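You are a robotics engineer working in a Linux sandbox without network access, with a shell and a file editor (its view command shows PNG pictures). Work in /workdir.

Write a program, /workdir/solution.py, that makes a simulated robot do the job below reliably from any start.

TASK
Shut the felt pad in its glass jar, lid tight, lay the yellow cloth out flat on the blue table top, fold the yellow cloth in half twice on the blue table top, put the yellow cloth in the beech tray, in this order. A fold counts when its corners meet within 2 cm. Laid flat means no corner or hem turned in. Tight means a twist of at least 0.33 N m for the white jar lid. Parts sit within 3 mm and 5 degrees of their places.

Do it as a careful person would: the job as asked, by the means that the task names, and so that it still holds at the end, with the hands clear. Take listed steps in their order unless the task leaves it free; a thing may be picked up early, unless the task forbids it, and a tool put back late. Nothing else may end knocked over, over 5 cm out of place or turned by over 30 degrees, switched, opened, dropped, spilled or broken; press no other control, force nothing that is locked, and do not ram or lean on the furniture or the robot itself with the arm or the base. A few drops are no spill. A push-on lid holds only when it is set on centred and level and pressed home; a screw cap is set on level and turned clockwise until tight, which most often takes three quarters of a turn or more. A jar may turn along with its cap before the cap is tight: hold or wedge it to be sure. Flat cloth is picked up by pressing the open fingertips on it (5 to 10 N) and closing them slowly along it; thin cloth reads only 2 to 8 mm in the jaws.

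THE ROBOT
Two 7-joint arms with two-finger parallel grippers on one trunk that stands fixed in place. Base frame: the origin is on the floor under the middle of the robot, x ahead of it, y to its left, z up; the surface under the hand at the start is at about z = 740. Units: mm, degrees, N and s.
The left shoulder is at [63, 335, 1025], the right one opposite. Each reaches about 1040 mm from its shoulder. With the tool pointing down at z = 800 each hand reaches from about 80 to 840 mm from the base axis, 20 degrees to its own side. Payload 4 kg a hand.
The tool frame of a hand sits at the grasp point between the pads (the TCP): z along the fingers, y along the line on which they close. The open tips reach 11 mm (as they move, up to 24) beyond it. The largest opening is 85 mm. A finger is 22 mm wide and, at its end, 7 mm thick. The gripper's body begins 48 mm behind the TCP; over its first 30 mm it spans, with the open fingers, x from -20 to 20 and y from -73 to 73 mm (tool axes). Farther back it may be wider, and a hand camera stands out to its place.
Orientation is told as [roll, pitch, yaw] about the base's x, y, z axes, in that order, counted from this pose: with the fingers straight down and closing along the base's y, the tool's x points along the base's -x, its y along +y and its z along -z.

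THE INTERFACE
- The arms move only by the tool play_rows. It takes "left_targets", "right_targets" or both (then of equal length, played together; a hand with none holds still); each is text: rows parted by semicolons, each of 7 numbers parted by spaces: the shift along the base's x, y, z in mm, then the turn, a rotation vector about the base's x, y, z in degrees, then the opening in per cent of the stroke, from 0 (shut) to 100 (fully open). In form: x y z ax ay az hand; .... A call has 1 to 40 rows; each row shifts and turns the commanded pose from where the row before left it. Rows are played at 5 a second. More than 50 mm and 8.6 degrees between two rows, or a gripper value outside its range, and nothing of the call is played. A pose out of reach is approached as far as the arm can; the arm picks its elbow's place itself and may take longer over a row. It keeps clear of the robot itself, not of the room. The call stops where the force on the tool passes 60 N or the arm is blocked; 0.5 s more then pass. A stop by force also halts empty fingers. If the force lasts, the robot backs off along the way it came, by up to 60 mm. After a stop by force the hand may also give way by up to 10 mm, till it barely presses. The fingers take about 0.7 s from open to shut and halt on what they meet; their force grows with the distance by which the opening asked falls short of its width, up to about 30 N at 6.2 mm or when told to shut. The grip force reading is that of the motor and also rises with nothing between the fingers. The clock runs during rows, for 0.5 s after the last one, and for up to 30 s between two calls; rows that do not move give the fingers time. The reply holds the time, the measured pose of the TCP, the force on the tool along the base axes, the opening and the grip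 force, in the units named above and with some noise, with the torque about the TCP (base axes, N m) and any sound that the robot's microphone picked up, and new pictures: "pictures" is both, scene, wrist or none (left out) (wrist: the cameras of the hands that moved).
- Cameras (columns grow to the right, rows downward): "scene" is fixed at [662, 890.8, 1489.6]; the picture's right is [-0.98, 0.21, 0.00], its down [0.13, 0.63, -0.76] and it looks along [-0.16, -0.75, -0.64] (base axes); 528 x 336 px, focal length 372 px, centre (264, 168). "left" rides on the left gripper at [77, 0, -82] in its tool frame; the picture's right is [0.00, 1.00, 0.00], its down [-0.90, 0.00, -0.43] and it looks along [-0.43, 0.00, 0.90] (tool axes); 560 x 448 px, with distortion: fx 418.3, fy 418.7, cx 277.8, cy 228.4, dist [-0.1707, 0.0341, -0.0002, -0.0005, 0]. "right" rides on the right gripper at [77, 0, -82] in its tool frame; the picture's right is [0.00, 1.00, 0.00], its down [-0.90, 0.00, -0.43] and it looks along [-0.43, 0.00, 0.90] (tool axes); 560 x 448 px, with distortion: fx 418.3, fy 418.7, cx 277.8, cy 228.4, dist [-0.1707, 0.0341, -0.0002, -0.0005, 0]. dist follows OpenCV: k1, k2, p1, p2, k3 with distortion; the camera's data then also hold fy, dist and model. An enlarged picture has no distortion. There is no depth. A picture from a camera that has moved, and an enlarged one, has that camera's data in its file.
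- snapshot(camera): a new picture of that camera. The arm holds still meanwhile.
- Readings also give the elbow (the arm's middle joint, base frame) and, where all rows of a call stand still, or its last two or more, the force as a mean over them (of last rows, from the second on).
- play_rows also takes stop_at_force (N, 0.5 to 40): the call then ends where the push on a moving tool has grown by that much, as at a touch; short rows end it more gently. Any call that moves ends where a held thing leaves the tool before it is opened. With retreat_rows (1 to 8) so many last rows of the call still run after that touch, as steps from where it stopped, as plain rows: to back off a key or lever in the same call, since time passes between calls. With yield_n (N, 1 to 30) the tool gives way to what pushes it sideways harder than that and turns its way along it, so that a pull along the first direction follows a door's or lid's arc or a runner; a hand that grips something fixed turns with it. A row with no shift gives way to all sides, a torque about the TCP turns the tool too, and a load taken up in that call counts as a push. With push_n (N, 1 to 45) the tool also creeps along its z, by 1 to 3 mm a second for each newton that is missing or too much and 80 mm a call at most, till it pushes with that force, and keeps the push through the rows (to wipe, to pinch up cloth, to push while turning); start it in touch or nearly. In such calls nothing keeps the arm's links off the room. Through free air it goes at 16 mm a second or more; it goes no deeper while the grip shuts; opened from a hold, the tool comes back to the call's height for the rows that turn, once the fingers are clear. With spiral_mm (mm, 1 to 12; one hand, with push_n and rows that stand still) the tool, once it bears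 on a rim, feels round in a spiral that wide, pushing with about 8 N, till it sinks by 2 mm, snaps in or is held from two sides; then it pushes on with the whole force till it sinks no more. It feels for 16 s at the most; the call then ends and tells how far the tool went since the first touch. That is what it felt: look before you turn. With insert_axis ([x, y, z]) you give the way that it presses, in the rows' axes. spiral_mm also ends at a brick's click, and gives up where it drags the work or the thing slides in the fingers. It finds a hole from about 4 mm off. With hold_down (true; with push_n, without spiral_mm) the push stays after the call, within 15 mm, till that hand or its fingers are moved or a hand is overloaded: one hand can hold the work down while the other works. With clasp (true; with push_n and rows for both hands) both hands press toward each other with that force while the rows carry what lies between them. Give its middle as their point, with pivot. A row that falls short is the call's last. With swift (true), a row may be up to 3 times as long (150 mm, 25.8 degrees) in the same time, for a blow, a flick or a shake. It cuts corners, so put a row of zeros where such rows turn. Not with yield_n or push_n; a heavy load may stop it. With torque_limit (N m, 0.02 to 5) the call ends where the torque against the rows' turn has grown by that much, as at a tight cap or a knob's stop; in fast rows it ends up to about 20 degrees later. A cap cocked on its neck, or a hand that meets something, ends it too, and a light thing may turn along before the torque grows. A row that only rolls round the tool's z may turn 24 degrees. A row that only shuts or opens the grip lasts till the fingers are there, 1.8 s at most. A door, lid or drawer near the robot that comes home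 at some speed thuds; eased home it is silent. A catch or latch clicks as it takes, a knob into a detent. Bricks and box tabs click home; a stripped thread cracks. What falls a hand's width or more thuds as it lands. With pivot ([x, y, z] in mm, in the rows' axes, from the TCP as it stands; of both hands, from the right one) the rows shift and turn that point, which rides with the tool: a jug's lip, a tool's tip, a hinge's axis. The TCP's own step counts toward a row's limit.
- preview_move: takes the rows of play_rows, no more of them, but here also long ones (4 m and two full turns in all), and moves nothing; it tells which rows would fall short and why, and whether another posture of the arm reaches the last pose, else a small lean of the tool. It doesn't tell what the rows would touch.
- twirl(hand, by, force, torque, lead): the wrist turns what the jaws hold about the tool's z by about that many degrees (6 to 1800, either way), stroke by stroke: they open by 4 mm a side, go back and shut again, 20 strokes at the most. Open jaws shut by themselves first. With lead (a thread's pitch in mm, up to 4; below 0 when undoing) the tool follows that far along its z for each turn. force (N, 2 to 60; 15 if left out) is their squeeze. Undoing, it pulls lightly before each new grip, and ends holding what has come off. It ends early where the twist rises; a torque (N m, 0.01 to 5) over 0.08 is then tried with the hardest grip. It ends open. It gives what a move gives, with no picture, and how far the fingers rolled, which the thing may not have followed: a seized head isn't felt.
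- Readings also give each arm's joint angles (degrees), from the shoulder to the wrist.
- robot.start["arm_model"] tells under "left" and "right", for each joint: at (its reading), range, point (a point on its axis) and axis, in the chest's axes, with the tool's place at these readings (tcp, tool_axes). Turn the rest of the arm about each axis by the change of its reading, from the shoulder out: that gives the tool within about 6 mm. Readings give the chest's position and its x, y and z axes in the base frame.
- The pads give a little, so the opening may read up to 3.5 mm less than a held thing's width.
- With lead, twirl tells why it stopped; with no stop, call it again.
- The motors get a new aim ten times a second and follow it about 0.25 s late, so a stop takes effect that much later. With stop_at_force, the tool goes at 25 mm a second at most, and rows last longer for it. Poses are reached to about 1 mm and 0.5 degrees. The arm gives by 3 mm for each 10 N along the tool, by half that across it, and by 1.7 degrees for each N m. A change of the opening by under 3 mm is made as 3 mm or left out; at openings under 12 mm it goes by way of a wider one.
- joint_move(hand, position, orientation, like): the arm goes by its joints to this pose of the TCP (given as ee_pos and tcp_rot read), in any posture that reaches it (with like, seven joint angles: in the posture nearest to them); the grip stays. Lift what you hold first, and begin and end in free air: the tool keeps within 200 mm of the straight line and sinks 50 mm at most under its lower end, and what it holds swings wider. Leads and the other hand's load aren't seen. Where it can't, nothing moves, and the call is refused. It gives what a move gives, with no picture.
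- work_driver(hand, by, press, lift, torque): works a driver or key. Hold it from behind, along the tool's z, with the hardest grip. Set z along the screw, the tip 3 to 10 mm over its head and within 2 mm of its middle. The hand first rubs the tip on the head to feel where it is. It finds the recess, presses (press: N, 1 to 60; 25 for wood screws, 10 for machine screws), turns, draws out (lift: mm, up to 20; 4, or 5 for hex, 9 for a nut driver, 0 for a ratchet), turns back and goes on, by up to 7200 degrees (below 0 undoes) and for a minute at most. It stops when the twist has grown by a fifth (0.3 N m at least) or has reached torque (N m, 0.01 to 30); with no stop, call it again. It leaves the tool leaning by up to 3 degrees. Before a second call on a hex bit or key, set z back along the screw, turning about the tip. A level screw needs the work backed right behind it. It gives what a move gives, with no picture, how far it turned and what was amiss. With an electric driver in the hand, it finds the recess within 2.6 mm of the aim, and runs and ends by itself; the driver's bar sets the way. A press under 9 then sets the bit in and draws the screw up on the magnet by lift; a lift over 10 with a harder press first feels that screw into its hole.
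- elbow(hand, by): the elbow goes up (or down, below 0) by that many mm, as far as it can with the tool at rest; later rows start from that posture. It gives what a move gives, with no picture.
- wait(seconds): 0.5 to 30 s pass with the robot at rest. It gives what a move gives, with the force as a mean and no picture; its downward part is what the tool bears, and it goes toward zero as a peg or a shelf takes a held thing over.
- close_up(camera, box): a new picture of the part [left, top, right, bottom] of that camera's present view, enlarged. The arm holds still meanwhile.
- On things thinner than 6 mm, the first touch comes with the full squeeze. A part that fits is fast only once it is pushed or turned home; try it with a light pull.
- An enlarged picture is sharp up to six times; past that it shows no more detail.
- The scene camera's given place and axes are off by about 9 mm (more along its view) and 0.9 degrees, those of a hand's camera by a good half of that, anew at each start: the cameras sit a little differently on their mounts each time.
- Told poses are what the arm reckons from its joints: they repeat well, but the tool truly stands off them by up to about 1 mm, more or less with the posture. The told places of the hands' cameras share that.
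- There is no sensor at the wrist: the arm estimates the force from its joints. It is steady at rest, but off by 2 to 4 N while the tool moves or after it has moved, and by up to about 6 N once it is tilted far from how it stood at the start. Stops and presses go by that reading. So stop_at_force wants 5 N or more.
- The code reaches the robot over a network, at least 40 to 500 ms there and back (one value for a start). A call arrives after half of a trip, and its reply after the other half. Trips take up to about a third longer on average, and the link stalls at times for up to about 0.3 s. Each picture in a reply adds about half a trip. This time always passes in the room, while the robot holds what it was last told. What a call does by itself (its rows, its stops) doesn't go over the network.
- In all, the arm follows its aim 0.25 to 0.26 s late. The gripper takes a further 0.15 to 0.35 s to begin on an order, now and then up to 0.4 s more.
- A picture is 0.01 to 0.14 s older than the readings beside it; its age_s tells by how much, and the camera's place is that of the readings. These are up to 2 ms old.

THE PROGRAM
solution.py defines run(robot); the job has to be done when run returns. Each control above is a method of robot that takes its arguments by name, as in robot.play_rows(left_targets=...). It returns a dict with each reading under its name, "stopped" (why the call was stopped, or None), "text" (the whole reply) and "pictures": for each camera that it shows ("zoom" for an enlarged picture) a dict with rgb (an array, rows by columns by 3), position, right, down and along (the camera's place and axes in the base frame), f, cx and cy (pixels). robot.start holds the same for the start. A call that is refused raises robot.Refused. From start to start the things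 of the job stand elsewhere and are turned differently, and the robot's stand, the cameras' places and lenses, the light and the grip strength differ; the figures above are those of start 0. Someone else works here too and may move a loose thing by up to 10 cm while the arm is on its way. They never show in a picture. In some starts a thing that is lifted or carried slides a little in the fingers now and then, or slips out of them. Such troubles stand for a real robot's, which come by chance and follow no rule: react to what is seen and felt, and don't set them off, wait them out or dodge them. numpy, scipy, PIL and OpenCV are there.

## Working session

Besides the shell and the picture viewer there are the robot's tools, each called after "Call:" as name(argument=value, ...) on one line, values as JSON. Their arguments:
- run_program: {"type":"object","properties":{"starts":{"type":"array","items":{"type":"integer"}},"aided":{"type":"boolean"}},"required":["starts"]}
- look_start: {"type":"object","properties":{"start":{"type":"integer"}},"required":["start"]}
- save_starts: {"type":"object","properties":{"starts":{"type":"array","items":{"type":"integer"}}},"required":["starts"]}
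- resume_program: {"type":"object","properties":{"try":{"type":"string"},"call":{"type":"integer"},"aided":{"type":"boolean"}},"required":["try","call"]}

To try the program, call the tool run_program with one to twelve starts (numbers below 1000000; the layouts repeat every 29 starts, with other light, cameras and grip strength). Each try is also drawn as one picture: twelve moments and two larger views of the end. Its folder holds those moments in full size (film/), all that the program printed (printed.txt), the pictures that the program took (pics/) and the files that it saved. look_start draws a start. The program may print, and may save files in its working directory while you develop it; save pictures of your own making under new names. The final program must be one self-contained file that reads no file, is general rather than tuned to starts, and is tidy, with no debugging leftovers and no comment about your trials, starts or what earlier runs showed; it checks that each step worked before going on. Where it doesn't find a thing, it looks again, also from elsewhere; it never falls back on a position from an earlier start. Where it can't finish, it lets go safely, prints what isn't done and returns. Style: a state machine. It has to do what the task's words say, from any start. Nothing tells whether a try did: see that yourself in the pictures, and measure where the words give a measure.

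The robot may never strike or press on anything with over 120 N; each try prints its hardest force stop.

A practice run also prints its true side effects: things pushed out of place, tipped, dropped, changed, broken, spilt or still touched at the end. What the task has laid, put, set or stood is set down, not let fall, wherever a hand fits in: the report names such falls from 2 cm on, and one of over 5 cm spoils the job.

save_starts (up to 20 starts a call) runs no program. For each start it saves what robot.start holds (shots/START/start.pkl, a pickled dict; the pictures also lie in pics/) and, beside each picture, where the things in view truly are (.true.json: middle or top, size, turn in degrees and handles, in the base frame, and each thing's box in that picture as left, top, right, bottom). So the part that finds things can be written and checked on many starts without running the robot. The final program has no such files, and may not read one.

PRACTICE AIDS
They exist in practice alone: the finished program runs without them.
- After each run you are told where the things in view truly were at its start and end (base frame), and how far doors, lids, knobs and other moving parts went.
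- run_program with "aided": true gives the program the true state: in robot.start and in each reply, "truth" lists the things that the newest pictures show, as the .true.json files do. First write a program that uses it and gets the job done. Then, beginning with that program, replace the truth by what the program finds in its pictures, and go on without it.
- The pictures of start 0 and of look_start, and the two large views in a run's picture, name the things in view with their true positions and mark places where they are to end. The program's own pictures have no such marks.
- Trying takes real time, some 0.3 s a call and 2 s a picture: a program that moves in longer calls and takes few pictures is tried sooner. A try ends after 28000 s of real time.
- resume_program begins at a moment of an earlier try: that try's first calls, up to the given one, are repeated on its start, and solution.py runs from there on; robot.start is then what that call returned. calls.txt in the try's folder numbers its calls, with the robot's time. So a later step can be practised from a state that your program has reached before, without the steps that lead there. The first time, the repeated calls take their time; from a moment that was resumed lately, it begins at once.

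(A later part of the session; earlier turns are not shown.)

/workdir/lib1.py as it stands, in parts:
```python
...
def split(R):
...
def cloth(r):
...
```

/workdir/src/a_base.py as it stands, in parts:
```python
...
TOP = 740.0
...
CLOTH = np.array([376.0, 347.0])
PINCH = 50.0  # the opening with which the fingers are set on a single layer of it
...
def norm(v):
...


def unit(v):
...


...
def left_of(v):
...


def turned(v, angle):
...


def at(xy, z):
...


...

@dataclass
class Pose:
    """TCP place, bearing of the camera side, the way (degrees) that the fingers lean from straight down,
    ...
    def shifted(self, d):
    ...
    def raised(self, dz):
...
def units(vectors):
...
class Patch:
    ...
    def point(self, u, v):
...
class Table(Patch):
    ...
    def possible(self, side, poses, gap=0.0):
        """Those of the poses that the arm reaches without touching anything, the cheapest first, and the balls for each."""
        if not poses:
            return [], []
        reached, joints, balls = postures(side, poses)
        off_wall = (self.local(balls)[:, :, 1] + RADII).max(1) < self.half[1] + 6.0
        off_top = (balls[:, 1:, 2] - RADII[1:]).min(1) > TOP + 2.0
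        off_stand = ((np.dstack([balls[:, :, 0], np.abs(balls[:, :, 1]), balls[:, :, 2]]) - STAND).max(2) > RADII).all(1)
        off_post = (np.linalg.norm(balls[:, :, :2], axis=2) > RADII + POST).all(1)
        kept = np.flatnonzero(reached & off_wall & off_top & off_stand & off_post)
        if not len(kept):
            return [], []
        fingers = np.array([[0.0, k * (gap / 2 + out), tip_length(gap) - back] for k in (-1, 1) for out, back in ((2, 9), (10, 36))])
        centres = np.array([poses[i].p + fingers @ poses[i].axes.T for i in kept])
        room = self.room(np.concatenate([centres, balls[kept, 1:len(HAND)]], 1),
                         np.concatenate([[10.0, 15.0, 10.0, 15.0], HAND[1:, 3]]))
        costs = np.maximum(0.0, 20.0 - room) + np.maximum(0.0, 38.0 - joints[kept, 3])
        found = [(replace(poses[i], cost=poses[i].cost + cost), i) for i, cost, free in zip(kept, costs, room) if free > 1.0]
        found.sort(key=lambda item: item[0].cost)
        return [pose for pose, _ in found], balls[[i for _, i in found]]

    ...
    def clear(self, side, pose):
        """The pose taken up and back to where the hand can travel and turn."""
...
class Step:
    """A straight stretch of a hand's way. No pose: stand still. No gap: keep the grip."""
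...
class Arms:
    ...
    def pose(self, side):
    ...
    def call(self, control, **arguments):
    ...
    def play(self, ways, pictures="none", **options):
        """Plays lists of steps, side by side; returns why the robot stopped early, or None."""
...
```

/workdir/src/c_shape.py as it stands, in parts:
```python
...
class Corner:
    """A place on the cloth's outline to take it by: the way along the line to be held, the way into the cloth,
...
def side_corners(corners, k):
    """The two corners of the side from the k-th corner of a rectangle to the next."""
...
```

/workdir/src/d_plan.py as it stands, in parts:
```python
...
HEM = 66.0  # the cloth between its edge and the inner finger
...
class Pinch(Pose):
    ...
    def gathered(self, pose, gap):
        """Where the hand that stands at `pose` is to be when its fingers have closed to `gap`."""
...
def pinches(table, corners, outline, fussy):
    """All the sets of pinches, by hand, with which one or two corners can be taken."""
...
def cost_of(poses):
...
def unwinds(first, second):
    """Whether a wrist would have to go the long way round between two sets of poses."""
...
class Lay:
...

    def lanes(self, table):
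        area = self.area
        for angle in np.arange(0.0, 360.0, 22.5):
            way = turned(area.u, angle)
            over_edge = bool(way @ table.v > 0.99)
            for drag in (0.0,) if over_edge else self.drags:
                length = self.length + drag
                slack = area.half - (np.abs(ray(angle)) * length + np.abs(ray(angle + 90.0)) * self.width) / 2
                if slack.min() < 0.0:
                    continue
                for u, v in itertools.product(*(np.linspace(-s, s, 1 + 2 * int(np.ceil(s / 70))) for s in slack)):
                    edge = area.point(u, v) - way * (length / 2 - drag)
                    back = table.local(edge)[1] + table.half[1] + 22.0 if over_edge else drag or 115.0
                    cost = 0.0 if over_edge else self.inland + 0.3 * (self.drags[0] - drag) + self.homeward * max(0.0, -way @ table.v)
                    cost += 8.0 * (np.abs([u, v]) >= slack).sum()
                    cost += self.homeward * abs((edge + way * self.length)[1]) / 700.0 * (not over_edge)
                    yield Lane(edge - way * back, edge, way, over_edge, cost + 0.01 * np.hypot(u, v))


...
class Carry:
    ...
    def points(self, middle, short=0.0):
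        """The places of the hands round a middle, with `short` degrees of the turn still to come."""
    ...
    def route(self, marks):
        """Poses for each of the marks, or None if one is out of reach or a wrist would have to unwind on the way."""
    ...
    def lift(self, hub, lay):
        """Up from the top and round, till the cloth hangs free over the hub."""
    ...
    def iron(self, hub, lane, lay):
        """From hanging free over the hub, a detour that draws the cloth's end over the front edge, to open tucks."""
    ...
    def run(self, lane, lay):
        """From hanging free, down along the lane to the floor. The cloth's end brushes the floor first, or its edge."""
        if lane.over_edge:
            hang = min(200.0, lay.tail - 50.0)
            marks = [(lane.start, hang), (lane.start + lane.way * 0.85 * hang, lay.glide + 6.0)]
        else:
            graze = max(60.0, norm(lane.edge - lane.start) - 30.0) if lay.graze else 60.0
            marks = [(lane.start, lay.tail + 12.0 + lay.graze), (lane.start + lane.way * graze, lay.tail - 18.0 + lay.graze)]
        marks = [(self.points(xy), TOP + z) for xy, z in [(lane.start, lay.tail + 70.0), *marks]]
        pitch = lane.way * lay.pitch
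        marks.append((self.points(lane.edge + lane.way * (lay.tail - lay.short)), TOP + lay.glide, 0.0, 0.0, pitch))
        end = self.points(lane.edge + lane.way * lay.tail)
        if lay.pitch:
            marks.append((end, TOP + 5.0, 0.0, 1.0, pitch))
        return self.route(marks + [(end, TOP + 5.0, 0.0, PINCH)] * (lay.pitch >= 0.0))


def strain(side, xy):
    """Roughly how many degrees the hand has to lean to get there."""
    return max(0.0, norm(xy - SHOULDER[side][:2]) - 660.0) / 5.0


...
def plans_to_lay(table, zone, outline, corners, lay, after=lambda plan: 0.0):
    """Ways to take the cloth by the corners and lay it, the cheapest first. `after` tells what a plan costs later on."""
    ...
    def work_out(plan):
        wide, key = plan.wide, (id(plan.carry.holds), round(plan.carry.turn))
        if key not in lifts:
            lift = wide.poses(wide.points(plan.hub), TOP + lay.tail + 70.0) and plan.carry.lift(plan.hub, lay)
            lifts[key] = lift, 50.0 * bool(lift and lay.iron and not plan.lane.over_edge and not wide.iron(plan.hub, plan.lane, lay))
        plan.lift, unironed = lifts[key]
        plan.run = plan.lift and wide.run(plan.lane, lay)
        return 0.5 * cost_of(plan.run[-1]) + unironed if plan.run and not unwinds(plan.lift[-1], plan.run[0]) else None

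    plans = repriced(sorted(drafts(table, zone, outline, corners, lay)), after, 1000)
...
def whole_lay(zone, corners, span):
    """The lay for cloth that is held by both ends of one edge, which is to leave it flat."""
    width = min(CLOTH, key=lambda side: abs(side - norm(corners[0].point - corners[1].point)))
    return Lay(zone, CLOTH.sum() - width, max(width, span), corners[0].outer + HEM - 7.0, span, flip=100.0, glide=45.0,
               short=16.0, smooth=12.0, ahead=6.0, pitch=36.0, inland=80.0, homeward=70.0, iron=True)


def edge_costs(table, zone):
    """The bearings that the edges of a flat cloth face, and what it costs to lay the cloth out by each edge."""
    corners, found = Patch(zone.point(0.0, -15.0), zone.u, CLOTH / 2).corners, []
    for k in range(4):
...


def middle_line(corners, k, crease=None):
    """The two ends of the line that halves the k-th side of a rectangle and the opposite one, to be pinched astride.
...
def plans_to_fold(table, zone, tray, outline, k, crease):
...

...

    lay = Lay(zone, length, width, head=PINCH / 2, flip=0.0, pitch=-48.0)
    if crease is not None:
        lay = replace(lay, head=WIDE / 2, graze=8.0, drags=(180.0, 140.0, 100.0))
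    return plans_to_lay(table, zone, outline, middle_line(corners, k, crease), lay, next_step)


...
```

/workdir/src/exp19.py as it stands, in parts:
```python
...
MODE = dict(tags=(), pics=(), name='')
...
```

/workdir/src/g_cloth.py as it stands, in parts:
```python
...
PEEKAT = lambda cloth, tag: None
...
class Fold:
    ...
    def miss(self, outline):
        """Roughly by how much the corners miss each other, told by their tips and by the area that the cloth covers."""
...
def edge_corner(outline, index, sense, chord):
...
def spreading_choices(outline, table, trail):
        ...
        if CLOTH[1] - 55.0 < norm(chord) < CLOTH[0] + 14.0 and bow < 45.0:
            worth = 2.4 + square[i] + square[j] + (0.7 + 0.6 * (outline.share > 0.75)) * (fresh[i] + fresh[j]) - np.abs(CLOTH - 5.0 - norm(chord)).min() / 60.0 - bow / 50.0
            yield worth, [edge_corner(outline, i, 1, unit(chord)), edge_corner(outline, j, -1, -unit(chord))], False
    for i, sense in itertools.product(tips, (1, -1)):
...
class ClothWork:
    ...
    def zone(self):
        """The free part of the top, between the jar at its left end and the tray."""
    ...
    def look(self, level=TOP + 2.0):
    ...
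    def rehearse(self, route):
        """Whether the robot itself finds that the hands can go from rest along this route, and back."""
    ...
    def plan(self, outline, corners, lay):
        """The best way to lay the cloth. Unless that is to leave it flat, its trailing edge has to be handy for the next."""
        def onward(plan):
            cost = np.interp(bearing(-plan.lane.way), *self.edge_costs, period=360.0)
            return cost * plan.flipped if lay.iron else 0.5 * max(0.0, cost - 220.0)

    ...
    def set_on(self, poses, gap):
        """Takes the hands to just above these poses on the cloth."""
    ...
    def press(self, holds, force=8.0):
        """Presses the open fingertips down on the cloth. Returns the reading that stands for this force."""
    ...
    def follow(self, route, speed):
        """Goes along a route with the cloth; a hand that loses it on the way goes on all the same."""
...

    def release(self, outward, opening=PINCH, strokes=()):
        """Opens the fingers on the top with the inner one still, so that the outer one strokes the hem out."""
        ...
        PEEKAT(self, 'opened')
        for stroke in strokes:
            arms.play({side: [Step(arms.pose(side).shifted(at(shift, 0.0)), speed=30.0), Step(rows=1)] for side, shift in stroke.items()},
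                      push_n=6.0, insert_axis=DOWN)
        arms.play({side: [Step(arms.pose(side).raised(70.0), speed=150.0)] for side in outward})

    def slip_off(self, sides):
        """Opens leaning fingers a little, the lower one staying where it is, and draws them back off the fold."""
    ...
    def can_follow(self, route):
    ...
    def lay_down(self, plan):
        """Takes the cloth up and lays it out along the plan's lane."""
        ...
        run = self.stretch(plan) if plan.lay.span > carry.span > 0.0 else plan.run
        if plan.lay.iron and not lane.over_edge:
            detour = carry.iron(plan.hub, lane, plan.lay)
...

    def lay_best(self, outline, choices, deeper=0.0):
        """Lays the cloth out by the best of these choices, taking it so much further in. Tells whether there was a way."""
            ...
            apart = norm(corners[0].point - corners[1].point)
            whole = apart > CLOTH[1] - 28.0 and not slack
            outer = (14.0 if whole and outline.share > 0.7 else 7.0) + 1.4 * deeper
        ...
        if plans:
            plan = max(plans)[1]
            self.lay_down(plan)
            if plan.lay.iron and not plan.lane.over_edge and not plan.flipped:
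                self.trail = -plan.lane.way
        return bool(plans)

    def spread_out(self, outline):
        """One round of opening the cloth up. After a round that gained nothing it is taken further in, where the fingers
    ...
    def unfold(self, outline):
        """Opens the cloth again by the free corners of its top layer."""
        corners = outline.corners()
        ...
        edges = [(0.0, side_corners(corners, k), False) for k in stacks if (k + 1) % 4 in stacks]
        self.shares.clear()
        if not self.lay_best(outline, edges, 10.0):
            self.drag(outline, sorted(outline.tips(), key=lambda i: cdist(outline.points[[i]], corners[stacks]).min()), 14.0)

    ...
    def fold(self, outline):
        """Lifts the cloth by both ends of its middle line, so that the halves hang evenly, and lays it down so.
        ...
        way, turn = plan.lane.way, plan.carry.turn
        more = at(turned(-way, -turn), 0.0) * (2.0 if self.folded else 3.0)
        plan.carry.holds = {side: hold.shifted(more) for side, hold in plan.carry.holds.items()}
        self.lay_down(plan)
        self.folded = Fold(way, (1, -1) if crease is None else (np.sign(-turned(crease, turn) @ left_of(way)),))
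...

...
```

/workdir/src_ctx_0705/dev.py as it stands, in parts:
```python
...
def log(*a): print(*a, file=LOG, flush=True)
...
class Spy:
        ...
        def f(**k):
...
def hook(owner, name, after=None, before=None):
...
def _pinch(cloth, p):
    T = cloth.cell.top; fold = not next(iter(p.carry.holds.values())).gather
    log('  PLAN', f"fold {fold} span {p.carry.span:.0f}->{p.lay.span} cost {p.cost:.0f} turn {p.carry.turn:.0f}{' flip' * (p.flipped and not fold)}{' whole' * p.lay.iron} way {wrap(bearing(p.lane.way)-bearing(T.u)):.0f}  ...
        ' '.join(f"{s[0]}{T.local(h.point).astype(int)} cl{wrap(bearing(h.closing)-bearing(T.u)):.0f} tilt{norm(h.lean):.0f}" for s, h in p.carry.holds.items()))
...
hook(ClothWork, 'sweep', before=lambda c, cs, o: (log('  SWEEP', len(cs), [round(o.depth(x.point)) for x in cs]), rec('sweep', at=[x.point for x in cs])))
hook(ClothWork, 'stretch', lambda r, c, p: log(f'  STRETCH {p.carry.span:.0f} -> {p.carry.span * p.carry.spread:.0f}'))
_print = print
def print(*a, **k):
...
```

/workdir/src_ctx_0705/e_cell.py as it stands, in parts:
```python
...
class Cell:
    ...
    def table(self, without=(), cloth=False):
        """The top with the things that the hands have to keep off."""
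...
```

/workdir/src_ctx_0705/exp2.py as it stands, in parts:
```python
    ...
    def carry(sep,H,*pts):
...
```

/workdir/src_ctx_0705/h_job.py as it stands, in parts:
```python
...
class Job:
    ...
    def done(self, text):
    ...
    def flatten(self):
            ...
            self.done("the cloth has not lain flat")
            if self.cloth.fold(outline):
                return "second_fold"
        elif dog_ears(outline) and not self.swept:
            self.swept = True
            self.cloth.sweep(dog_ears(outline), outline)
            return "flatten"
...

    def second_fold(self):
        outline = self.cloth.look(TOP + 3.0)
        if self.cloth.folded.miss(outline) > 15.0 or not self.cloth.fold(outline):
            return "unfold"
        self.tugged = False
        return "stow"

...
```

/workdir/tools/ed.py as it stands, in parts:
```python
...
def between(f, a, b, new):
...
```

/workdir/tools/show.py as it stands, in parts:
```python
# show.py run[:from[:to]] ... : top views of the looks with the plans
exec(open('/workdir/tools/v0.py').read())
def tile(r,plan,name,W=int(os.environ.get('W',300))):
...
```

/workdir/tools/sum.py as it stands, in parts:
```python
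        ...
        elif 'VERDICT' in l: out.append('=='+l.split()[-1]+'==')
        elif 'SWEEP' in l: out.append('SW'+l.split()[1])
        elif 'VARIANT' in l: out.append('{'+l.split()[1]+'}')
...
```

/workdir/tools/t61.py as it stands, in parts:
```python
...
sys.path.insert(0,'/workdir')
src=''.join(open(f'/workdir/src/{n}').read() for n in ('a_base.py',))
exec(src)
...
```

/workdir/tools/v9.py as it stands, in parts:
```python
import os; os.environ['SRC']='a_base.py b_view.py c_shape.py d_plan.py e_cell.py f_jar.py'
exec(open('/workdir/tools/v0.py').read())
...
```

```bash
cd /workdir && python tools/f4.py 072 && tail -24 runs/072*/log.txt | cut -c1-230 | grep -v snapshot
```

```text
072_start122
  PRINT VARIANT {'LEAN': -99.0}
    LOOK share 0.504 sides [350. 188. 357. 188.] miss 14 W-U1 [  3 -11   0] W-U2 [ 2 -2 -3] lenU 349 W+9
  PLAN fold True span 160->0.0 cost 84 turn -0 way 0 edge [-174 -119] l[-126 -146] cl0 tilt24 r[-127   13] cl0 tilt0
    now half l 16.0/6 r 14.4/2                           W-U1 [  3 -11   0] W-U2 [ 2 -2 -3] lenU 284 W+9
    now shut l 6.4/21 r 3.6/21                           W-U1 [ 2 -9 -1] W-U2 [ 1 -1 -2] lenU 277 W+8
    now hung l 4.1/21 r 3.2/20                           W-U1 [ -8   4 -10] W-U2 [  5 -22  -5] U2-U1 [  1  24 -14] z 826 max 28
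    now landed l 4.1/21 r 3.2/20                         W-U1 [-1 15  2] W-U2 [ 2 -4 -3] U2-U1 [10 28  4] z 742 max 30
    LOOK share 0.252 sides [195. 172. 182. 178.] miss 16 W-U1 [-1 15  2] W-U2 [ 1 -4 -2] U2-U1 [11 28  3] z 742 max 30
  END 644.0 real 169
   now half l 16.0/6 r 14.4/2 open 0.42 top 777.0 q [[501, -162, 741], [493, 131, 741], [491, 133, 744], [498, -151, 741]] sides [293, 4, 284, 11] diag 295,282
[14] 617.0s 4r clamp<pinch {'push_n': 17.6} |l [513.1 -12.3 767.2] h-0 l[24 -1] F[ 2.1  1.7 18.4] Mz-0.03 gap 7.1/15 |r [673.9  -8.  765.8] h-0 l[1 0] F[-1.4 -2.1 18.2] Mz0.04 gap 3.6/21
[15] 619.6s 5r squeeze<clamp {'push_n': 17.6} |l [513.1 -12.2 767.3] h-0 l[25  0] F[ 2.2  1.4 17. ] Mz-0.1 gap 7.6/13
[16] 621.4s 5r squeeze<clamp {'push_n': 17.6} |l [513.  -12.  767.3] h-0 l[24 -1] F[ 2.1  1.4 17.4] Mz-0.12 gap 6.4/21
   now shut l 6.4/21 r 3.6/21 open 0.41 top 777.0 q [[501, -155, 741], [496, 130, 741], [495, 131, 743], [499, -146, 742]] sides [285, 2, 277, 9] diag 286,276
[18] 624.1s 6r follow<lay_down  |l [468.6   7.1 962.6] h-1 l[24  1] F[2.1 0.4 0.6] Mz-0.15 gap 4.1/20 |r [627.5  -1.9 956.5] h-0 l[-1 12] F[-1.   0.   0.4] Mz-0.09 gap 3.6/21
[19] 626.2s 6r follow<lay_down  |l [463.7 217.5 974.1] h-0 l[12  0] F[2.1 0.4 0.6] Mz0.01 gap 4.1/21 |r [616.9 203.7 968.5] h0 l[ 0 36] F[ 0.7 -0.7  1.2] Mz0.09 gap 3.2/21
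[20] 627.8s wait lay_down<fold {'seconds': 0.8}
   now hung l 4.1/21 r 3.2/20 open 0.07 top 988.0 q [[428, 208, 816], [442, 206, 807], [437, 228, 812], [436, 204, 826]] sides [16, 23, 27, 13] diag 22,20
[22] 631.3s 11r follow<lay_down  |l [456.2  68.  893.7] h-0 l[24  0] F[1.8 2.  0.8] Mz-0.16 gap 4.1/20 |r [616.6  65.8 892.2] h-0 l[0 0] F[-1.4  1.4  0.4] Mz-0.16 gap 3.2/21
[23] 633.7s 7r follow<lay_down  |l [452.2 -99.4 791.8] h-0 l[36 48] F[3.3 2.8 3.1] Mz0.04 gap 4.1/21 |r [615.7 -99.  790.1] h-0 l[ 0 48] F[ 0.4 -0.3  2. ] Mz0.08 gap 3.2/21
[24] 635.2s 3r follow<lay_down  |l [ 456.5 -116.2  772.3] h-0 l[24 36] F[2.  2.8 4.3] Mz-0.21 gap 4.1/21 |r [ 616.1 -119.3  766.1] h-0 l[ 0 48] F[ 0.2 -0.7  2.5] Mz0.17 gap 3.2/20
   now landed l 4.1/21 r 3.2/20 open 0.24 top 781.0 q [[422, 26, 744], [435, 35, 743], [433, 39, 746], [423, 11, 742]] sides [15, 5, 30, 15] diag 17,26
[26] 639.0s 13r slip_off<lay_down  |l [ 436.9 -136.5  863.2] h-0 l[24 36] F[0.  2.6 2.2] Mz-0.02 gap 23.9/0 |r [ 616.6 -151.1  857.7] h-1 l[ 0 48] F[ 1.6 -1.2  1.8] Mz0.19 gap 23.9/0
NEXT stow
STATE stow n=239 t=639.0
[28] 644.0s 19r travel<look {'pictures': 'wrist'} |l [ 414.7  499.  1060.3] h25 l[0 0] F[0.  1.  0.3] Mz0.0 gap 85.3/0 |r [ 436.2 -109.6 1245.1] h31 l[24 14] F[ 0.5  0.  -0.4] Mz-0.08 gap 84.8/0
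[29] Nones close_up enlarged<look_at_cloth {'camera': 'right', 'box': [167, 83, 377, 295]}
  LOOK share 0.252 whole True flat False sides [195. 172. 182. 178.] miss 16 TRUE open 0.26 top 778.0 q [[422, 27, 744], [435, 36, 743], [434, 40, 745], [423, 12, 742]] sides [15, 4, 30, 15] diag 17,26
[30] Nones close_up _look<steps {'camera': 'right', 'box': [166, 82, 378, 296]}
END 644.0 real 169
```

```bash
cd /workdir && python - <<'EOF'
import sys; sys.path.insert(0,'/workdir/tools'); from ed import *
# --- poses: dislike a wrist that is drawn in across the chest
sub('a_base.py','costs = np.maximum(0.0, 20.0 - room) + np.maximum(0.0, 38.0 - joints[kept, 3])',
 'costs = np.maximum(0.0, [20.0 - room, 38.0 - joints[kept, 3], 0.8 * (joints[kept, 0] - 65.0)]).sum(0)')
# --- Lay
between('d_plan.py','@dataclass\nclass Lay:','    def lanes(self, table):','''# The last marks of a lay: how far short of its end, the height, the room for the fingers to open, and their pitch.
# A held hem is set down backward, so that it can't tuck itself under; a crease is set down with the fingers off it.
PLAIN = ((20.0, 34.0, 0.0, 0.0), (0.0, 5.0, PINCH, 0.0))
HEM_OUT = ((33.0, 60.0, 0.0, 36.0), (41.0, 30.0, 0.0, 36.0), (68.0, 6.0, 1.0, 36.0), (13.0, 5.0, PINCH, 0.0))
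CREASE_OUT = ((20.0, 34.0, 0.0, -48.0), (0.0, 5.0, 1.0, -48.0))


@dataclass
class Lay:
    """What is to be done with the cloth: it is `length` long, `head` of it in the fingers or ahead of them, and `width`
    wide, and is to lie within `area`; the hands may first pull it taut, `span` apart at the most.
    `fussy` is the cost of a pinch that is turned, `flip` that of landing upside down, `inland` that of a lane that
    doesn't cross the front edge; on such a lane the cloth's end is drawn over the top for one of the `drags`."""
    area: Patch
    length: float
    width: float
    head: float = HEM
    span: float = 0.0
    fussy: float = 1.0
    flip: float = 10.0
    inland: float = 23.0
    drags: tuple = (90.0, 50.0, 20.0)
    landing: tuple = PLAIN

    @property
    def tail(self):
        return self.length - self.head

    @property
    def whole(self):
        return self.landing is HEM_OUT

    @property
    def folding(self):
        return self.landing is CREASE_OUT

''')
sub('d_plan.py','''                    cost = 0.0 if over_edge else self.inland + 0.3 * (self.drags[0] - drag) + self.homeward * max(0.0, -way @ table.v)
                    cost += 8.0 * (np.abs([u, v]) >= slack).sum()
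                    cost += self.homeward * abs((edge + way * self.length)[1]) / 700.0 * (not over_edge)
''','''                    awkward = 70.0 * max(0.0, -way @ table.v) + 0.1 * abs((edge + way * self.length)[1])
                    cost = 0.0 if over_edge else self.inland + 0.3 * (self.drags[0] - drag) + awkward * self.whole
                    cost += 8.0 * (np.abs([u, v]) >= slack).sum()
''')
between('d_plan.py','''        if lane.over_edge:
            hang = min(200.0''','def strain(','''        if lane.over_edge:
            hang = min(200.0, lay.tail - 50.0)
            marks = [(0.0, hang), (0.85 * hang, lay.landing[0][1] + 6.0)]
        elif lay.folding:
            marks = [(0.0, lay.tail + 20.0), (norm(lane.edge - lane.start) - 30.0, lay.tail - 10.0)]
        else:
            marks = [(0.0, lay.tail + 12.0), (60.0, lay.tail - 18.0)]
        marks = [(self.points(lane.start + lane.way * gone), TOP + z) for gone, z in [(0.0, lay.tail + 70.0), *marks]]
        return self.route(marks + [(self.points(lane.edge + lane.way * (lay.tail - short)), TOP + z, 0.0, room, lane.way * pitch)
                                   for short, z, room, pitch in lay.landing])


''')
sub('d_plan.py','lift and lay.iron and not','lift and lay.whole and not')
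sub('d_plan.py','''        return 0.5 * cost_of(plan.run[-1]) + unironed if plan.run and not unwinds(plan.lift[-1], plan.run[0]) else None
''','''        if not plan.run or unwinds(plan.lift[-1], plan.run[0]):
            return None
        return (1.5 if lay.folding else 0.5) * cost_of(plan.run[-1]) + unironed
''')
between('d_plan.py','    return Lay(zone, CLOTH.sum() - width','def edge_costs','''    return Lay(zone, CLOTH.sum() - width, max(width, span), corners[0].outer + HEM - 7.0, span, flip=100.0, inland=80.0,
               landing=HEM_OUT)


''')
between('d_plan.py','    lay = Lay(zone, length, width, head=PINCH / 2','    return plans_to_lay(table, zone, outline, middle_line','''    ends = middle_line(corners, k, crease)
    lay = Lay(zone, length, width, ends[0].opening / 2, flip=0.0, drags=(180.0, 140.0, 100.0), landing=CREASE_OUT)
''')
sub('d_plan.py','plans_to_lay(table, zone, outline, middle_line(corners, k, crease), lay, next_step)','plans_to_lay(table, zone, outline, ends, lay, next_step)')
# --- ClothWork
sub('g_cloth.py','plan.flipped if lay.iron else','plan.flipped if lay.whole else')
between('g_cloth.py','        if plan.lay.iron and not lane.over_edge:','    def lay_best(','''        if plan.lay.whole and not lane.over_edge:
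            detour = carry.iron(plan.hub, lane, plan.lay)
            if detour and self.can_follow(detour):
                self.follow(detour, 160.0)
        self.follow(run[:1], 180.0)
        self.arms.call("wait", seconds=0.8)
        PEEKAT(self, 'hung')
        self.follow(run[1:4], 110.0 if plan.lay.folding else 160.0)
        PEEKAT(self, 'glide')
        if plan.lay.whole and MODE['pics']:
            self.follow(run[4:-1], 60.0)
            PEEKAT(self, 'back')
            self.follow(run[-1:], 60.0)
        else:
            self.follow(run[4:], 60.0)
        PEEKAT(self, 'landed')
        if plan.lay.folding:
            self.slip_off(carry.holds)
        else:
            strokes = {side: 15.0 * lane.way + 10.0 * unit(turned(hold.point - carry.middle, carry.turn))
                       for side, hold in carry.holds.items()}
            self.release({side: -turned(hold.closing, carry.turn) for side, hold in carry.holds.items()},
                         PINCH, plan.lay.whole and strokes)
        self.trail, self.expected = lane.way, lane.edge + lane.way * plan.lay.length / 2

    def touch(self, corner, outline, shift):
        """Presses shut fingertips on the cloth at a corner, with a hand that can then go by `shift`. Returns it, or None."""
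        for holds in sorted(pinches(self.cell.table(), [corner], outline, 1.0), key=cost_of):
            (side, hold), = holds.items()
            shut = hold.gathered(hold, 0.0)
            if self.rehearse([{side: shut}, {side: shut.shifted(at(shift, 0.0))}]):
                self.set_on({side: shut}, 0.0)
                self.press(holds)
                return side
        return None

    def sweep(self, corners, outline):
        """Opens the fingers on the cloth at each of the corners, so that the outer one strokes a dog-ear out."""
        for corner in corners:
            side = self.touch(corner, outline, -35.0 * corner.inward)
            if side:
                self.release({side: -corner.inward}, 70.0)

    def slide(self, outline):
        """Draws the cloth to the middle of the zone, with a fingertip at its leading edge. Tells whether that was done."""
        shift = self.zone().point(0.0, 20.0) - outline.middle
        way = unit(shift)
        front = outline.points[(units(outline.points - outline.middle) @ way).argmax()]
        side = norm(shift) > 40.0 and self.touch(Corner(front, left_of(way), -way, inset=0.0, outer=-20.0, exact=True), outline, shift)
        if side:
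            goal = self.arms.pose(side).shifted(at(shift, 0.0))
            self.arms.play({side: [Step(goal, speed=60.0), Step(goal.raised(70.0), speed=150.0)]})
            self.expected = outline.middle + shift
        return bool(side)

''')
sub('g_cloth.py','def release(self, outward, opening=PINCH, strokes=()):','def release(self, outward, opening=PINCH, strokes=None):')
sub('g_cloth.py','''        for stroke in strokes:
            arms.play({side: [Step(arms.pose(side).shifted(at(shift, 0.0)), speed=30.0), Step(rows=1)] for side, shift in stroke.items()},
''','''        if strokes:
            arms.play({side: [Step(arms.pose(side).shifted(at(shift, 0.0)), speed=30.0), Step(rows=1)] for side, shift in strokes.items()},
''')
sub('g_cloth.py','whole = apart > CLOTH[1] - 28.0 and not slack','whole = apart > CLOTH[1] - (60.0 if outline.share > 0.55 else 28.0) and not slack')
sub('g_cloth.py','''            plan = max(plans)[1]
            self.lay_down(plan)
            if plan.lay.iron and not plan.lane.over_edge and not plan.flipped:
                self.trail = -plan.lane.way
''','''            self.lay_down(max(plans)[1])
''')
between('g_cloth.py','            worth = 2.4 + square[i]','            yield worth, [edge_corner(outline, i, 1','''            keen = np.interp(outline.share, [0.6, 0.85], [1.0, 2.5])
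            short = np.abs(CLOTH - 5.0 - norm(chord)).min()
            worth = 2.4 + square[i] + square[j] + keen * (0.7 * (fresh[i] + fresh[j]) - short / 60.0) - bow / 50.0
''')
between('g_cloth.py','''        """Opens the cloth again by the free corners''','''        self.shares.clear()
        if not self.lay_best(outline, edges''','''        """Opens the cloth again by the top layer of the side that is opposite the last crease."""
        corners = outline.corners()
        stacks = self.folded.stacks(corners)
        edges = [(0.0, max((side_corners(corners, k) for k in range(4)), key=lambda ends: ends[0].inward @ self.folded.crease), False)]
''')
sub('g_cloth.py','''        more = at(turned(-way, -turn), 0.0) * (2.0 if self.folded else 3.0)
        plan.carry.holds = {side: hold.shifted(more) for side, hold in plan.carry.holds.items()}
''','''        more = at(turned(-way, -turn), 0.0)
        plan.carry.holds = {side: hold.shifted(more * (7.0 if hold.corner.loose else 3.0)) for side, hold in plan.carry.holds.items()}
''')
sub('h_job.py','''            if self.cloth.fold(outline):
                return "second_fold"
''','''            if self.cloth.fold(outline):
                return "second_fold"
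            if self.cloth.slide(outline):
                return "flatten"
''')
sub('h_job.py','''        if self.cloth.folded.miss(outline) > 15.0 or not self.cloth.fold(outline):
            return "unfold"
''','''        if self.cloth.folded.miss(outline) > 15.0:
            return "unfold"
        if not self.cloth.fold(outline):
            return "second_fold" if self.cloth.slide(outline) else "unfold"
''')
sub('dev.py',"' whole' * p.lay.iron","' whole' * p.lay.whole")
sub('dev.py',"hook(ClothWork, 'stretch',","hook(ClothWork, 'slide', lambda r, c, o: log('  SLIDE', r))\nhook(ClothWork, 'stretch',")
EOF
sed -i "s/        elif 'SWEEP' in l:/        elif 'SLIDE' in l: out.append('SLIDE'+l.split()[1][0])\n        elif 'SWEEP' in l:/" tools/sum.py
cat > src/p.py <<'EOF'
FIRST = 73
def unf(job): job.cloth.look(TOP + 3.0); job.unfold()
def relay(job): job.cloth.spread_out(job.cloth.look())
R = dict(run='068_start122', n=213)
PS = [dict(R, do=[unf, relay, relay, 'look'], tags=(), pics=('glide', 'back', 'landed'))]
EOF
tools/b.sh dev.py exp19.py p.py; sed -i 's/^exec(src\[src.index(.def plain/MODE=dict(pics=())\n&/' tools/fake.py; timeout 280 python tools/fake.py 068_start122 068_start136 2>&1 | cut -c1-200
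```

```text
2335 solution.py
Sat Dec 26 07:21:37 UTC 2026
068_start122 93 flatten 0.25 -> flatten ["100/370 [('l', -139, 22), ('r', -40, 17)] c51 t3f w90"] 12.0s
068_start122 120 flatten 0.35 -> flatten ["135/0 [('l', -107, -13), ('r', 6, 59)] c62 t-33f w90"] 1.4s
068_start122 140 flatten 0.53 -> flatten ["207/0 [('l', -113, -2), ('r', -86, -208)] c56 t83 w90"] 1.6s
068_start122 161 flatten 0.64 -> flatten ["316/378 [('l', -1, 130), ('r', -33, -183)] c84 t96 w90"] 2.4s
068_start122 185 flatten 1.00 -> flatten [] 0.0s
068_start122 198 flatten 1.00 -> second_fold ["330/0 [('l', -324, -10), ('r', 5, -14)] c183 t1 w90"] 3.5s
068_start122 217 second_fold 0.50 -> stow ["160/0 [('l', -127, -146), ('r', -127, 13)] c135 t-0 w0"] 2.3s
068_start122 256 stow 0.25 -> check [] 0.8s
068_start122 277 unfold 0.26 -> flatten ["150/0 [('l', 273, -87), ('r', 274, 62)] c143 t-90 w90"] 1.3s
068_start122 301 flatten 0.32 -> flatten ["303/378 [('l', -294, -88), ('r', 6, -123)] c18 t7 w90"] 4.0s
068_start122 327 flatten 0.48 -> flatten ["261/0 [('l', -143, -102), ('r', 0, 114)] c60 t-56f w90"] 2.6s
068_start122 349 flatten 0.62 -> flatten ["274/378 [('l', -228, 41), ('r', 45, 46)] c25 t-1 w90"] 1.7s
068_start122 370 flatten 0.74 -> flatten ["315/378 [('l', -27, 119), ('r', -78, -191)] c70 t99 w90"] 3.8s
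068_start122 391 flatten 0.69 -> flatten ["273/378 [('l', -264, -132), ('r', 8, -130)] c171 t-90 w-180"] 2.6s
068_start122 411 flatten 0.64 -> flatten ["271/378 [('l', -270, -133), ('r', 0, -143)] c171 t-88 w-180"] 2.5s
068_start122 432 flatten 0.63 -> flatten ["270/378 [('l', -258, -137), ('r', 11, -123)] c171 t-93 w-180"] 2.5s
068_start122 452 flatten 0.68 -> flatten ["0/0 [('l', -247, 28)] c45 t83 w-180"] 0.2s
068_start136 87 flatten 0.23 -> flatten ["130/370 [('l', -64, 136), ('r', -2, 22)] c7 t61 w90"] 5.9s
068_start136 113 flatten 0.37 -> flatten ["239/0 [('l', -180, -60), ('r', -54, 142)] c25 t-58f w90"] 0.4s
068_start136 134 flatten 0.47 -> flatten ["158/0 [('l', -119, -151), ('r', -175, -3)] c30 t-111 w90"] 1.7s
068_start136 155 flatten 0.66 -> flatten ["326/378 [('l', -176, -161), ('r', -159, 163)] c24 t-87 w90"] 1.1s
068_start136 181 flatten 1.00 -> flatten [] 0.0s
068_start136 196 flatten 1.01 -> second_fold ["354/0 [('l', -158, -213), ('r', -144, 139)] c147 t-88 w90"] 3.5s
068_start136 217 second_fold 0.50 -> stow ["159/0 [('l', -124, -143), ('r', -123, 15)] c137 t1f w0"] 2.1s
068_start136 269 flatten 0.29 -> flatten ["301/378 [('l', -273, -96), ('r', 22, -38)] c137 t79 w0"] 5.6s
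068_start136 312 flatten 0.41 -> flatten ["330/378 [('l', 2, 184), ('r', 0, -145)] c23 t91 w90"] 1.5s
068_start136 386 flatten 0.41 -> flatten ["302/378 [('l', -16, 173), ('r', -12, -128)] c15 t89 w90"] 1.5s
068_start136 472 flatten 0.77 -> flatten ["319/378 [('l', -288, -140), ('r', 22, -68)] c137 t77 w0"] 2.4s
068_start136 502 flatten 0.76 -> flatten ["295/378 [('l', -301, -58), ('r', -9, -104)] c145 t99 w0"] 3.0s
068_start136 538 flatten 0.65 -> flatten ["267/378 [('l', -241, -68), ('r', 23, -36)] c138 t83 w0"] 2.6s
068_start136 559 flatten 0.64 -> flatten ["272/378 [('l', -252, -106), ('r', 19, -101)] c139 t89 w0"] 2.7s
068_start136 581 flatten 0.67 -> flatten ["0/0 [('l', -16, -144)] c33 t-89 w-180"] 0.1s
```

Call:
resume_program(try="068_start122", call=213, aided=true)

```text
start 122: the program ran to its end; ended at 773 s after 87 calls; force stops 0; side effects: none; picture: runs/073_start122/film.png
truly, at the start (base frame, mm): glass jar middle [513.0, 202.0, 770.0], turned -173.0 degrees; felt pad middle [548.0, 94.0, 752.0], turned -114.0 degrees; white jar lid middle [616.0, 200.0, 747.0], turned -53.0 degrees; yellow cloth middle [709.0, -32.0, 762.0], its own corners [[690.0, -24.0, 741.0], [634.0, -136.0, 741.0], [815.0, -51.0, 742.0], [799.0, 54.0, 741.0]], 26% lying open; blue table top top [650.0, -140.0, 740.0], turned 90.0 degrees; cloth tray top [630.0, -442.0, 746.0], turned -77.0 degrees; beech tray middle [630.0, -442.0, 757.0], turned -77.0 degrees
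truly, at the end (base frame, mm): glass jar middle [458.0, 333.0, 770.0], turned 85.0 degrees; white jar lid middle [458.0, 333.0, 796.0], turned -64.0 degrees; yellow cloth middle [597.0, 168.0, 751.0], its own corners [[529.0, 327.0, 752.0], [604.0, 199.0, 741.0], [479.0, 47.0, 741.0], [801.0, 132.0, 741.0]], 48% lying open; cloth tray top [630.0, -442.0, 746.0], turned -77.0 degrees
EXC
```

```bash
cd /workdir && grep -v "^\[" runs/073*/log.txt | cut -c1-220; ls runs/073*/my_*; python - <<'EOF'
import cv2,glob,numpy as np
F=sorted(glob.glob('/workdir/runs/073*/my_*'))
T=[cv2.putText(cv2.resize(cv2.imread(f)[[*range(100,448),*range(548,896)]],None,fx=.5,fy=.5,interpolation=cv2.INTER_AREA),f.split('my_')[1][:10],(2,12),0,.45,(255,255,255),1) for f in F]
while len(T)%6: T.append(T[0]*0)
cv2.imwrite('/workdir/out/a.png',np.vstack([np.hstack(T[i:i+6]) for i in range(0,len(T),6)]))
EOF
C=4 python tools/show.py 073_start122
```

```text
PRINT VARIANT None
  LOOK share 0.504 whole True flat False sides [350. 188. 357. 188.] miss 14 TRUE open 0.5 top 750.0 q [[496, -189, 741], [496, 169, 741], [494, 171, 744], [493, -178, 741]] sides [358, 4, 349, 11] diag 360,347
STATE unfold n=217 t=594.0 real=7
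  PLAN fold False span 319->378.0 cost 175 turn -90 whole way -180 edge [ 14 -24] l[-286 -100] cl90 tilt0 r[ 32 -99] cl90 tilt0
      ! stopped in row 4 (right hand): the force on the tool changed by as much as was asked; the commanded pose now lies on the row's line, as far along as the tool got
  STRETCH 319 -> 326
   now glide l 4.8/21 r 2.4/20 open 0.4 top 818.0 q [[595, -66, 772], [820, 120, 782], [814, 129, 808], [485, 143, 789]] sides [292, 28, 329, 236] diag 295,335
   now back l 4.8/21 r 2.4/20 open 0.34 top 779.0 q [[590, -68, 769], [817, 93, 744], [815, 93, 760], [480, 112, 757]] sides [279, 16, 335, 211] diag 276,337
   now landed l 4.8/21 r 2.4/20 open 0.42 top 778.0 q [[609, -75, 767], [814, 147, 741], [814, 147, 748], [478, 169, 741]] sides [303, 7, 336, 278] diag 302,336
  LOOK share 0.463 whole True flat False sides [351. 293. 248. 138.] miss None TRUE open 0.47 top 778.0 q [[609, -64, 762], [802, 187, 741], [808, 187, 742], [476, 209, 741]] sides [317, 6, 332, 304] diag 320,326
  PLAN fold False span 321->378.0 cost 67 turn -86 whole way 90 edge [-128 -213] l[-292 -172] cl-4 tilt16 r[-272  148] cl9 tilt40
      ! stopped in row 15 (right hand): the held thing left the tool; the commanded pose is now the measured one
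  STRETCH 321 -> 375
   now glide l 2.8/21 r 0.0/17 open 0.41 top 823.0 q [[478, 306, 754], [569, 193, 741], [440, 65, 741], [730, 191, 786]] sides [145, 181, 319, 278] diag 244,167
   now back l 2.8/21 r 0.0/17 open 0.4 top 783.0 q [[476, 306, 753], [569, 193, 741], [439, 63, 741], [700, 191, 741]] sides [146, 183, 290, 252] diag 246,131
   now landed l 2.8/21 r 0.0/16 open 0.43 top 781.0 q [[506, 308, 754], [591, 193, 741], [454, 64, 741], [758, 184, 741]] sides [143, 188, 326, 281] diag 249,167
      ! left hand out of reach, approached as far as the arm can: row 4 (row 4: joint 4 at its end (1 is at the shoulder); short by 3.0 mm and 0.0 degrees)
      ! left hand out of reach, approached as far as the arm can: row 2 (row 2: joint 4 at its end (1 is at the shoulder); short by 12.0 mm and 0.0 degrees)
  LOOK share 0.438 whole True flat False sides [347. 165. 214. 276.] miss None TRUE open 0.45 top 782.0 q [[509, 307, 754], [598, 195, 741], [476, 62, 741], [809, 163, 741]] sides [143, 180, 347, 333] diag 247,213
  PLAN fold False span 294->378.0 cost 25 turn 68 whole way 90 edge [-128 -187] l[-348   98] cl-151 tilt8 r[-235 -173] cl-159 tilt0
Traceback (most recent call last):
  File "solution.py", line 2300, in run
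    try: main(SPY)
         ~~~~^^^^^
  File "solution.py", line 2330, in main
    steps(JOB, state, P['do'])
    ~~~~~^^^^^^^^^^^^^^^^^^^^^
  File "solution.py", line 2322, in steps
    elif callable(name): name(job)
                         ~~~~^^^^^
  File "solution.py", line 2333, in relay
    def relay(job): job.cloth.spread_out(job.cloth.look())
                    ~~~~~~~~~~~~~~~~~~~~^^^^^^^^^^^^^^^^^^
  File "solution.py", line 1939, in spread_out
    if near_misses > 8 or idle[1] or not self.lay_best(outline, choices, self.deeper or 12.0 * idle[0]):
                                         ~~~~~~~~~~~~~^^^^^^^^^^^^^^^^^^^^^^^^^^^^^^^^^^^^^^^^^^^^^^^^^
  File "solution.py", line 1927, in lay_best
    self.lay_down(max(plans)[1])
    ~~~~~~~~~~~~~^^^^^^^^^^^^^^^
  File "solution.py", line 2221, in w
    r = f(*a, **k)
  File "solution.py", line 1850, in lay_down
    self.pinch(carry.holds)
    ~~~~~~~~~~^^^^^^^^^^^^^
  File "solution.py", line 1775, in pinch
    raise Trouble("the fingers caught no cloth")
<run_path>.Trouble: the fingers caught no cloth

PRINT EXC
END 772.6 real 403
runs/073_start122/my_026_glide_<function unf at 0x7f24608c6d40>.png
runs/073_start122/my_029_back_<function unf at 0x7f24608c6d40>.png
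runs/073_start122/my_032_landed_<function unf at 0x7f24608c6d40>.png
runs/073_start122/my_059_glide_<function relay at 0x7f24608c6fc0>.png
runs/073_start122/my_062_back_<function relay at 0x7f24608c6fc0>.png
runs/073_start122/my_065_landed_<function relay at 0x7f24608c6fc0>.png
```

```bash
cd /workdir && python - <<'EOF'
import glob,re,numpy as np
G={'flat':[], 'fold1':[], 'unfold':[], 'fold2':[]}
for f in sorted(glob.glob('runs/06[28]*/log.txt')+glob.glob('runs/05*/log.txt')):
    st='';sh=0;want=None;last=None
    for l in open(f):
        if l.startswith('STATE'): st=l.split()[1]
        if 'LOOK' in l:
            sh=float(l.split()[2])
            if last is not None: last.append(sh); last=None
        if 'PLAN' in l: want='unfold' if st=='unfold' else 'fold2' if st=='second_fold' else 'fold1' if 'fold True' in l else 'flat' if sh>0.9 else None
        if want and 'follow<lay_down' in l:
            last=[round(sh,2),[float(x) for x in re.findall(r'gap ([\d.-]+)/',l)]]; G[want].append(last); want=None
for k in G:
    g=np.array(sum([x[1] for x in G[k]],[])); print(k,len(g),np.histogram(g,[0,1,2,2.6,3,3.4,3.8,4.2,5,7,30])[0])
print([x for x in G['unfold']])
EOF
grep -n "pinch\|gather\|clamp\|follow" runs/073*/log.txt | head -30 | cut -c1-210
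```

```text
flat 82 [ 0  5 61 11  1  1  2  1  0  0]
fold1 38 [ 0  1 37  0  0  0  0  0  0  0]
unfold 13 [0 0 7 1 3 0 2 0 0 0]
fold2 42 [ 0  0 10  4  4  5  4 10  5  0]
[[0.21, [4.1]], [0.5, [2.0, 4.0], 0.582], [0.5, [2.4, 2.4], 0.977], [0.26, [3.2], 0.322], [0.31, [3.3], 0.512], [0.52, [2.5, 2.1]], [0.27, [2.9], 0.324], [0.5, [2.1], 0.287], [0.5, [2.3, 3.2], 0.986]]
10:[10] 608.2s 2r set_on<pinch  |l [538.  149.5 773.1] h90 l[0 0] F[-0.2  1.5  0.2] Mz-0.02 gap 50.4/0 |r [ 538.4 -170.3  773.9] h90 l[0 0] F[-0.8  0.5  0.1] Mz-0.11 gap 50.0/0
11:[11] 611.7s 9r press<gather {'push_n': 8.0} |l [538.8 149.3 763.8] h90 l[0 0] F[-1.   0.9  6.2] Mz0.13 gap 50.4/0 |r [ 538.7 -170.3  763.4] h90 l[0 0] F[-1.8 -0.9  8.2] Mz-0.03 gap 50.8/1
12:[12] 614.7s 8r gather<pinch {'push_n': 9.0} |l [556.1 148.1 767.1] h90 l[0 0] F[-3.5  1.  10.2] Mz-0.21 gap 12.7/3 |r [ 557.3 -169.3  766.9] h90 l[0 0] F[-0.9  1.  10. ] Mz-0.03 gap 14.8/2
13:[13] 621.4s 6r clamp<pinch  |l [555.9 148.3 767.8] h90 l[0 0] F[-1.4 -0.2  1.7] Mz-0.12 gap 7.6/9 |r [ 557.2 -169.5  768.5] h90 l[0 0] F[1.5 2.  4.2] Mz-0.04 gap 2.4/20
14:[14] 627.8s 4r squeeze<clamp  |l [555.9 149.7 768.8] h90 l[0 0] F[-0.2  1.1 -0.4] Mz-0.17 gap 7.6/10
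15:[15] 630.1s 4r squeeze<clamp  |l [556.2 149.6 769.9] h90 l[0 0] F[-1.2  0.6 -1.4] Mz-0.05 gap 6.4/16
16:[16] 632.1s 4r squeeze<clamp  |l [555.9 149.5 772.2] h90 l[0 0] F[-1.3  1.5 -1.5] Mz-0.28 gap 6.9/12
17:[17] 636.5s 18r follow<lay_down  |l [ 703.1    8.8 1126.5] h0 l[ 24 -12] F[1.4 1.1 0.1] Mz-0.1 gap 6.0/10 |r [ 391.8    4.4 1128.2] h-0 l[0 0] F[0. 0. 0.] Mz-0.09 gap 2.4/20
18:[18] 637.7s 2r follow<stretch  |l [ 701.6   11.6 1127.4] h-0 l[ 24 -24] F[-0.3  1.2 -0.7] Mz-0.07 gap 6.0/10 |r [ 392.1    4.1 1130.4] h-0 l[0 0] F[-0.2 -0.3  0.3] Mz-0.14 gap 2.4/21
22:[21] PREVIEW can_follow<lay_down left : row 4 (row 4: the arm would meet the other arm; short by 31.0 mm and 8.0 degrees) | right : row 4 (row 4: the arm would meet the other arm; short by 4.0 mm and 4.0 deg
23:[22] 642.5s 8r follow<lay_down  |l [ 776.2 -229.9 1119.4] h-0 l[ 48 -36] F[0.6 2.8 0.1] Mz-0.47 gap 6.0/9 |r [ 466.7 -239.7 1130. ] h-1 l[0 0] F[ 3.5  1.2 -0.3] Mz-0.13 gap 2.4/21
25:[24] 648.9s 19r follow<lay_down  |l [786.2 101.2 819.4] h-0 l[24 24] F[-0.6  1.8  2.8] Mz-0.06 gap 4.8/21 |r [467.8  97.  820.1] h-0 l[ 0 36] F[ 3.1 -0.8  1.4] Mz0.06 gap 2.4/20
29:[27] 651.8s 6r follow<lay_down  |l [785.2  66.  776.6] h-0 l[24 24] F[-0.2  2.4  6.4] Mz0.09 gap 4.8/21 |r [468.5  63.  769.9] h-0 l[ 0 36] F[ 2.4 -0.6  1.9] Mz-0.01 gap 2.4/20
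33:[30] 654.7s 6r follow<lay_down  |l [790.7 127.7 771.5] h-0 l[12  0] F[-1.1 -0.1  4.7] Mz-0.02 gap 4.8/21 |r [468.  125.6 769.3] h-1 l[ 0 12] F[ 1.8 -0.3  1.2] Mz-0.05 gap 2.4/20
47:[45] 680.9s 2r set_on<pinch  |l [490.7 173.9 774.9] h-5 l[16 -1] F[0.8 0.5 0.8] Mz-0.08 gap 50.4/0 |r [798.6 151.3 775.3] h8 l[39  6] F[-0.9  1.  -2.4] Mz-0.23 gap 50.4/0
48:[46] 684.8s 9r press<gather {'push_n': 8.0} |l [491.4 173.  764.5] h-5 l[16 -1] F[-1.   0.3  8. ] Mz0.04 gap 50.8/1 |r [800.4 152.2 764.4] h9 l[40  6] F[-1.1  0.2  7.2] Mz-0.12 gap 50.4/2
49:[47] 687.8s 8r gather<pinch {'push_n': 9.0} |l [490.1 154.6 767.9] h-5 l[16 -2] F[1.5 2.7 8.2] Mz-0.21 gap 14.4/3 |r [799.8 137.7 767.5] h9 l[41  6] F[-2.5  1.  11.4] Mz-0.22 gap 15.5/8
50:[48] 694.5s 6r clamp<pinch  |l [489.7 155.1 768.4] h-5 l[16 -2] F[1.7 0.  1.8] Mz-0.03 gap 6.9/4 |r [800.  137.2 768. ] h9 l[40  7] F[-0.1  2.4  7.1] Mz-0.08 gap 14.0/20
51:[49] 696.4s 4r squeeze<clamp  |l [489.  155.1 769.1] h-5 l[16 -2] F[2.8 0.3 1.2] Mz-0.06 gap 2.8/21
52:[50] 700.2s 20r follow<lay_down  |l [ 512.9  180.9 1125.5] h-63 l[0 0] F[ 0.3  0.8 -0.5] Mz0.0 gap 2.8/21 |r [ 654.7 -103.7 1114.6] h-50 l[14  4] F[ 0.3  1.6 -1.4] Mz-0.19 gap 0.0/17
54:[51] 702.4s 6r follow<lay_down  |l [ 552.9  153.1 1143.4] h-91 l[0 0] F[ 0.   0.7 -1.5] Mz-0.01 gap 2.8/20 |r [ 553.5 -168.1 1143.9] h-78 l[0 0] F[1.  0.4 0.2] Mz-0.18 gap 0.0/16
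55:[52] 703.4s 1r follow<stretch  |l [ 552.9  153.4 1145. ] h-91 l[0 0] F[ 0.   0.8 -1.5] Mz-0.11 gap 2.8/21 |r [ 553.8 -166.9 1143.8] h-78 l[0 0] F[0.7 0.1 0.2] Mz-0.17 gap 0.0/17
58:[55] 708.1s 5r follow<lay_down  |l [ 398.2  167.8 1144.2] h-91 l[0 0] F[ 1.   1.4 -1.2] Mz-0.07 gap 2.8/21 |r [ 399.1 -206.1 1144.4] h-78 l[0 0] F[-0.4  1.   0.2] Mz-0.15 gap 0.0/17
60:[57] 714.1s 18r follow<lay_down  |l [706.3 167.4 820.4] h-91 l[36 -1] F[1.9 1.5 1.5] Mz-0.1 gap 2.8/21 |r [ 707.1 -210.3  820. ] h-78 l[35  7] F[-0.2  1.5 -1.3] Mz-0.45 gap 0.0/17
64:[60] 717.0s 6r follow<lay_down  |l [670.2 167.9 769.3] h-91 l[36 -1] F[1.6 2.3 1.5] Mz-0.11 gap 2.8/21 |r [ 670.8 -210.7  770.8] h-78 l[36  8] F[ 0.6  0.5 -1.1] Mz-0.27 gap 0.0/17
68:[63] 720.5s 6r follow<lay_down  |l [739.8 166.5 770.4] h-91 l[0 0] F[-2.6  1.6  1.4] Mz0.05 gap 2.8/21 |r [ 741.1 -209.2  769.2] h-78 l[0 0] F[0.2 0.2 0.5] Mz-0.06 gap 0.0/16
84:[78] 749.1s 2r set_on<pinch  |l [771.7 198.4 774.9] h-151 l[7 4] F[0.  0.5 1.2] Mz0.04 gap 50.0/0 |r [489.1  82.1 773.2] h20 l[0 0] F[0.8 0.5 0.4] Mz-0.12 gap 50.0/0
85:[79] 751.8s 9r press<gather {'push_n': 8.0} |l [772.1 197.8 764.2] h-151 l[7 4] F[-0.9  0.9  7.8] Mz-0.01 gap 50.4/1 |r [489.5  82.2 762.9] h20 l[0 0] F[-0.4 -0.1  8. ] Mz-0.12 gap 50.8/2
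86:[80] 754.1s 8r gather<pinch {'push_n': 9.0} |l [765.3 211.6 767.5] h-152 l[7 4] F[ 1.7 -0.6  8.1] Mz0.01 gap 13.6/2 |r [485.4  98.6 766.5] h20 l[0 0] F[ 0.9 -1.2  9. ] Mz-0.13 gap 14.0/2
87:[81] 760.9s 6r clamp<pinch  |l [763.7 212.7 767.6] h-152 l[7 4] F[1.  1.7 3.7] Mz0.0 gap 2.4/21 |r [483.5  98.6 766.6] h20 l[0 0] F[0.  0.6 2. ] Mz-0.02 gap 0.0/16
```

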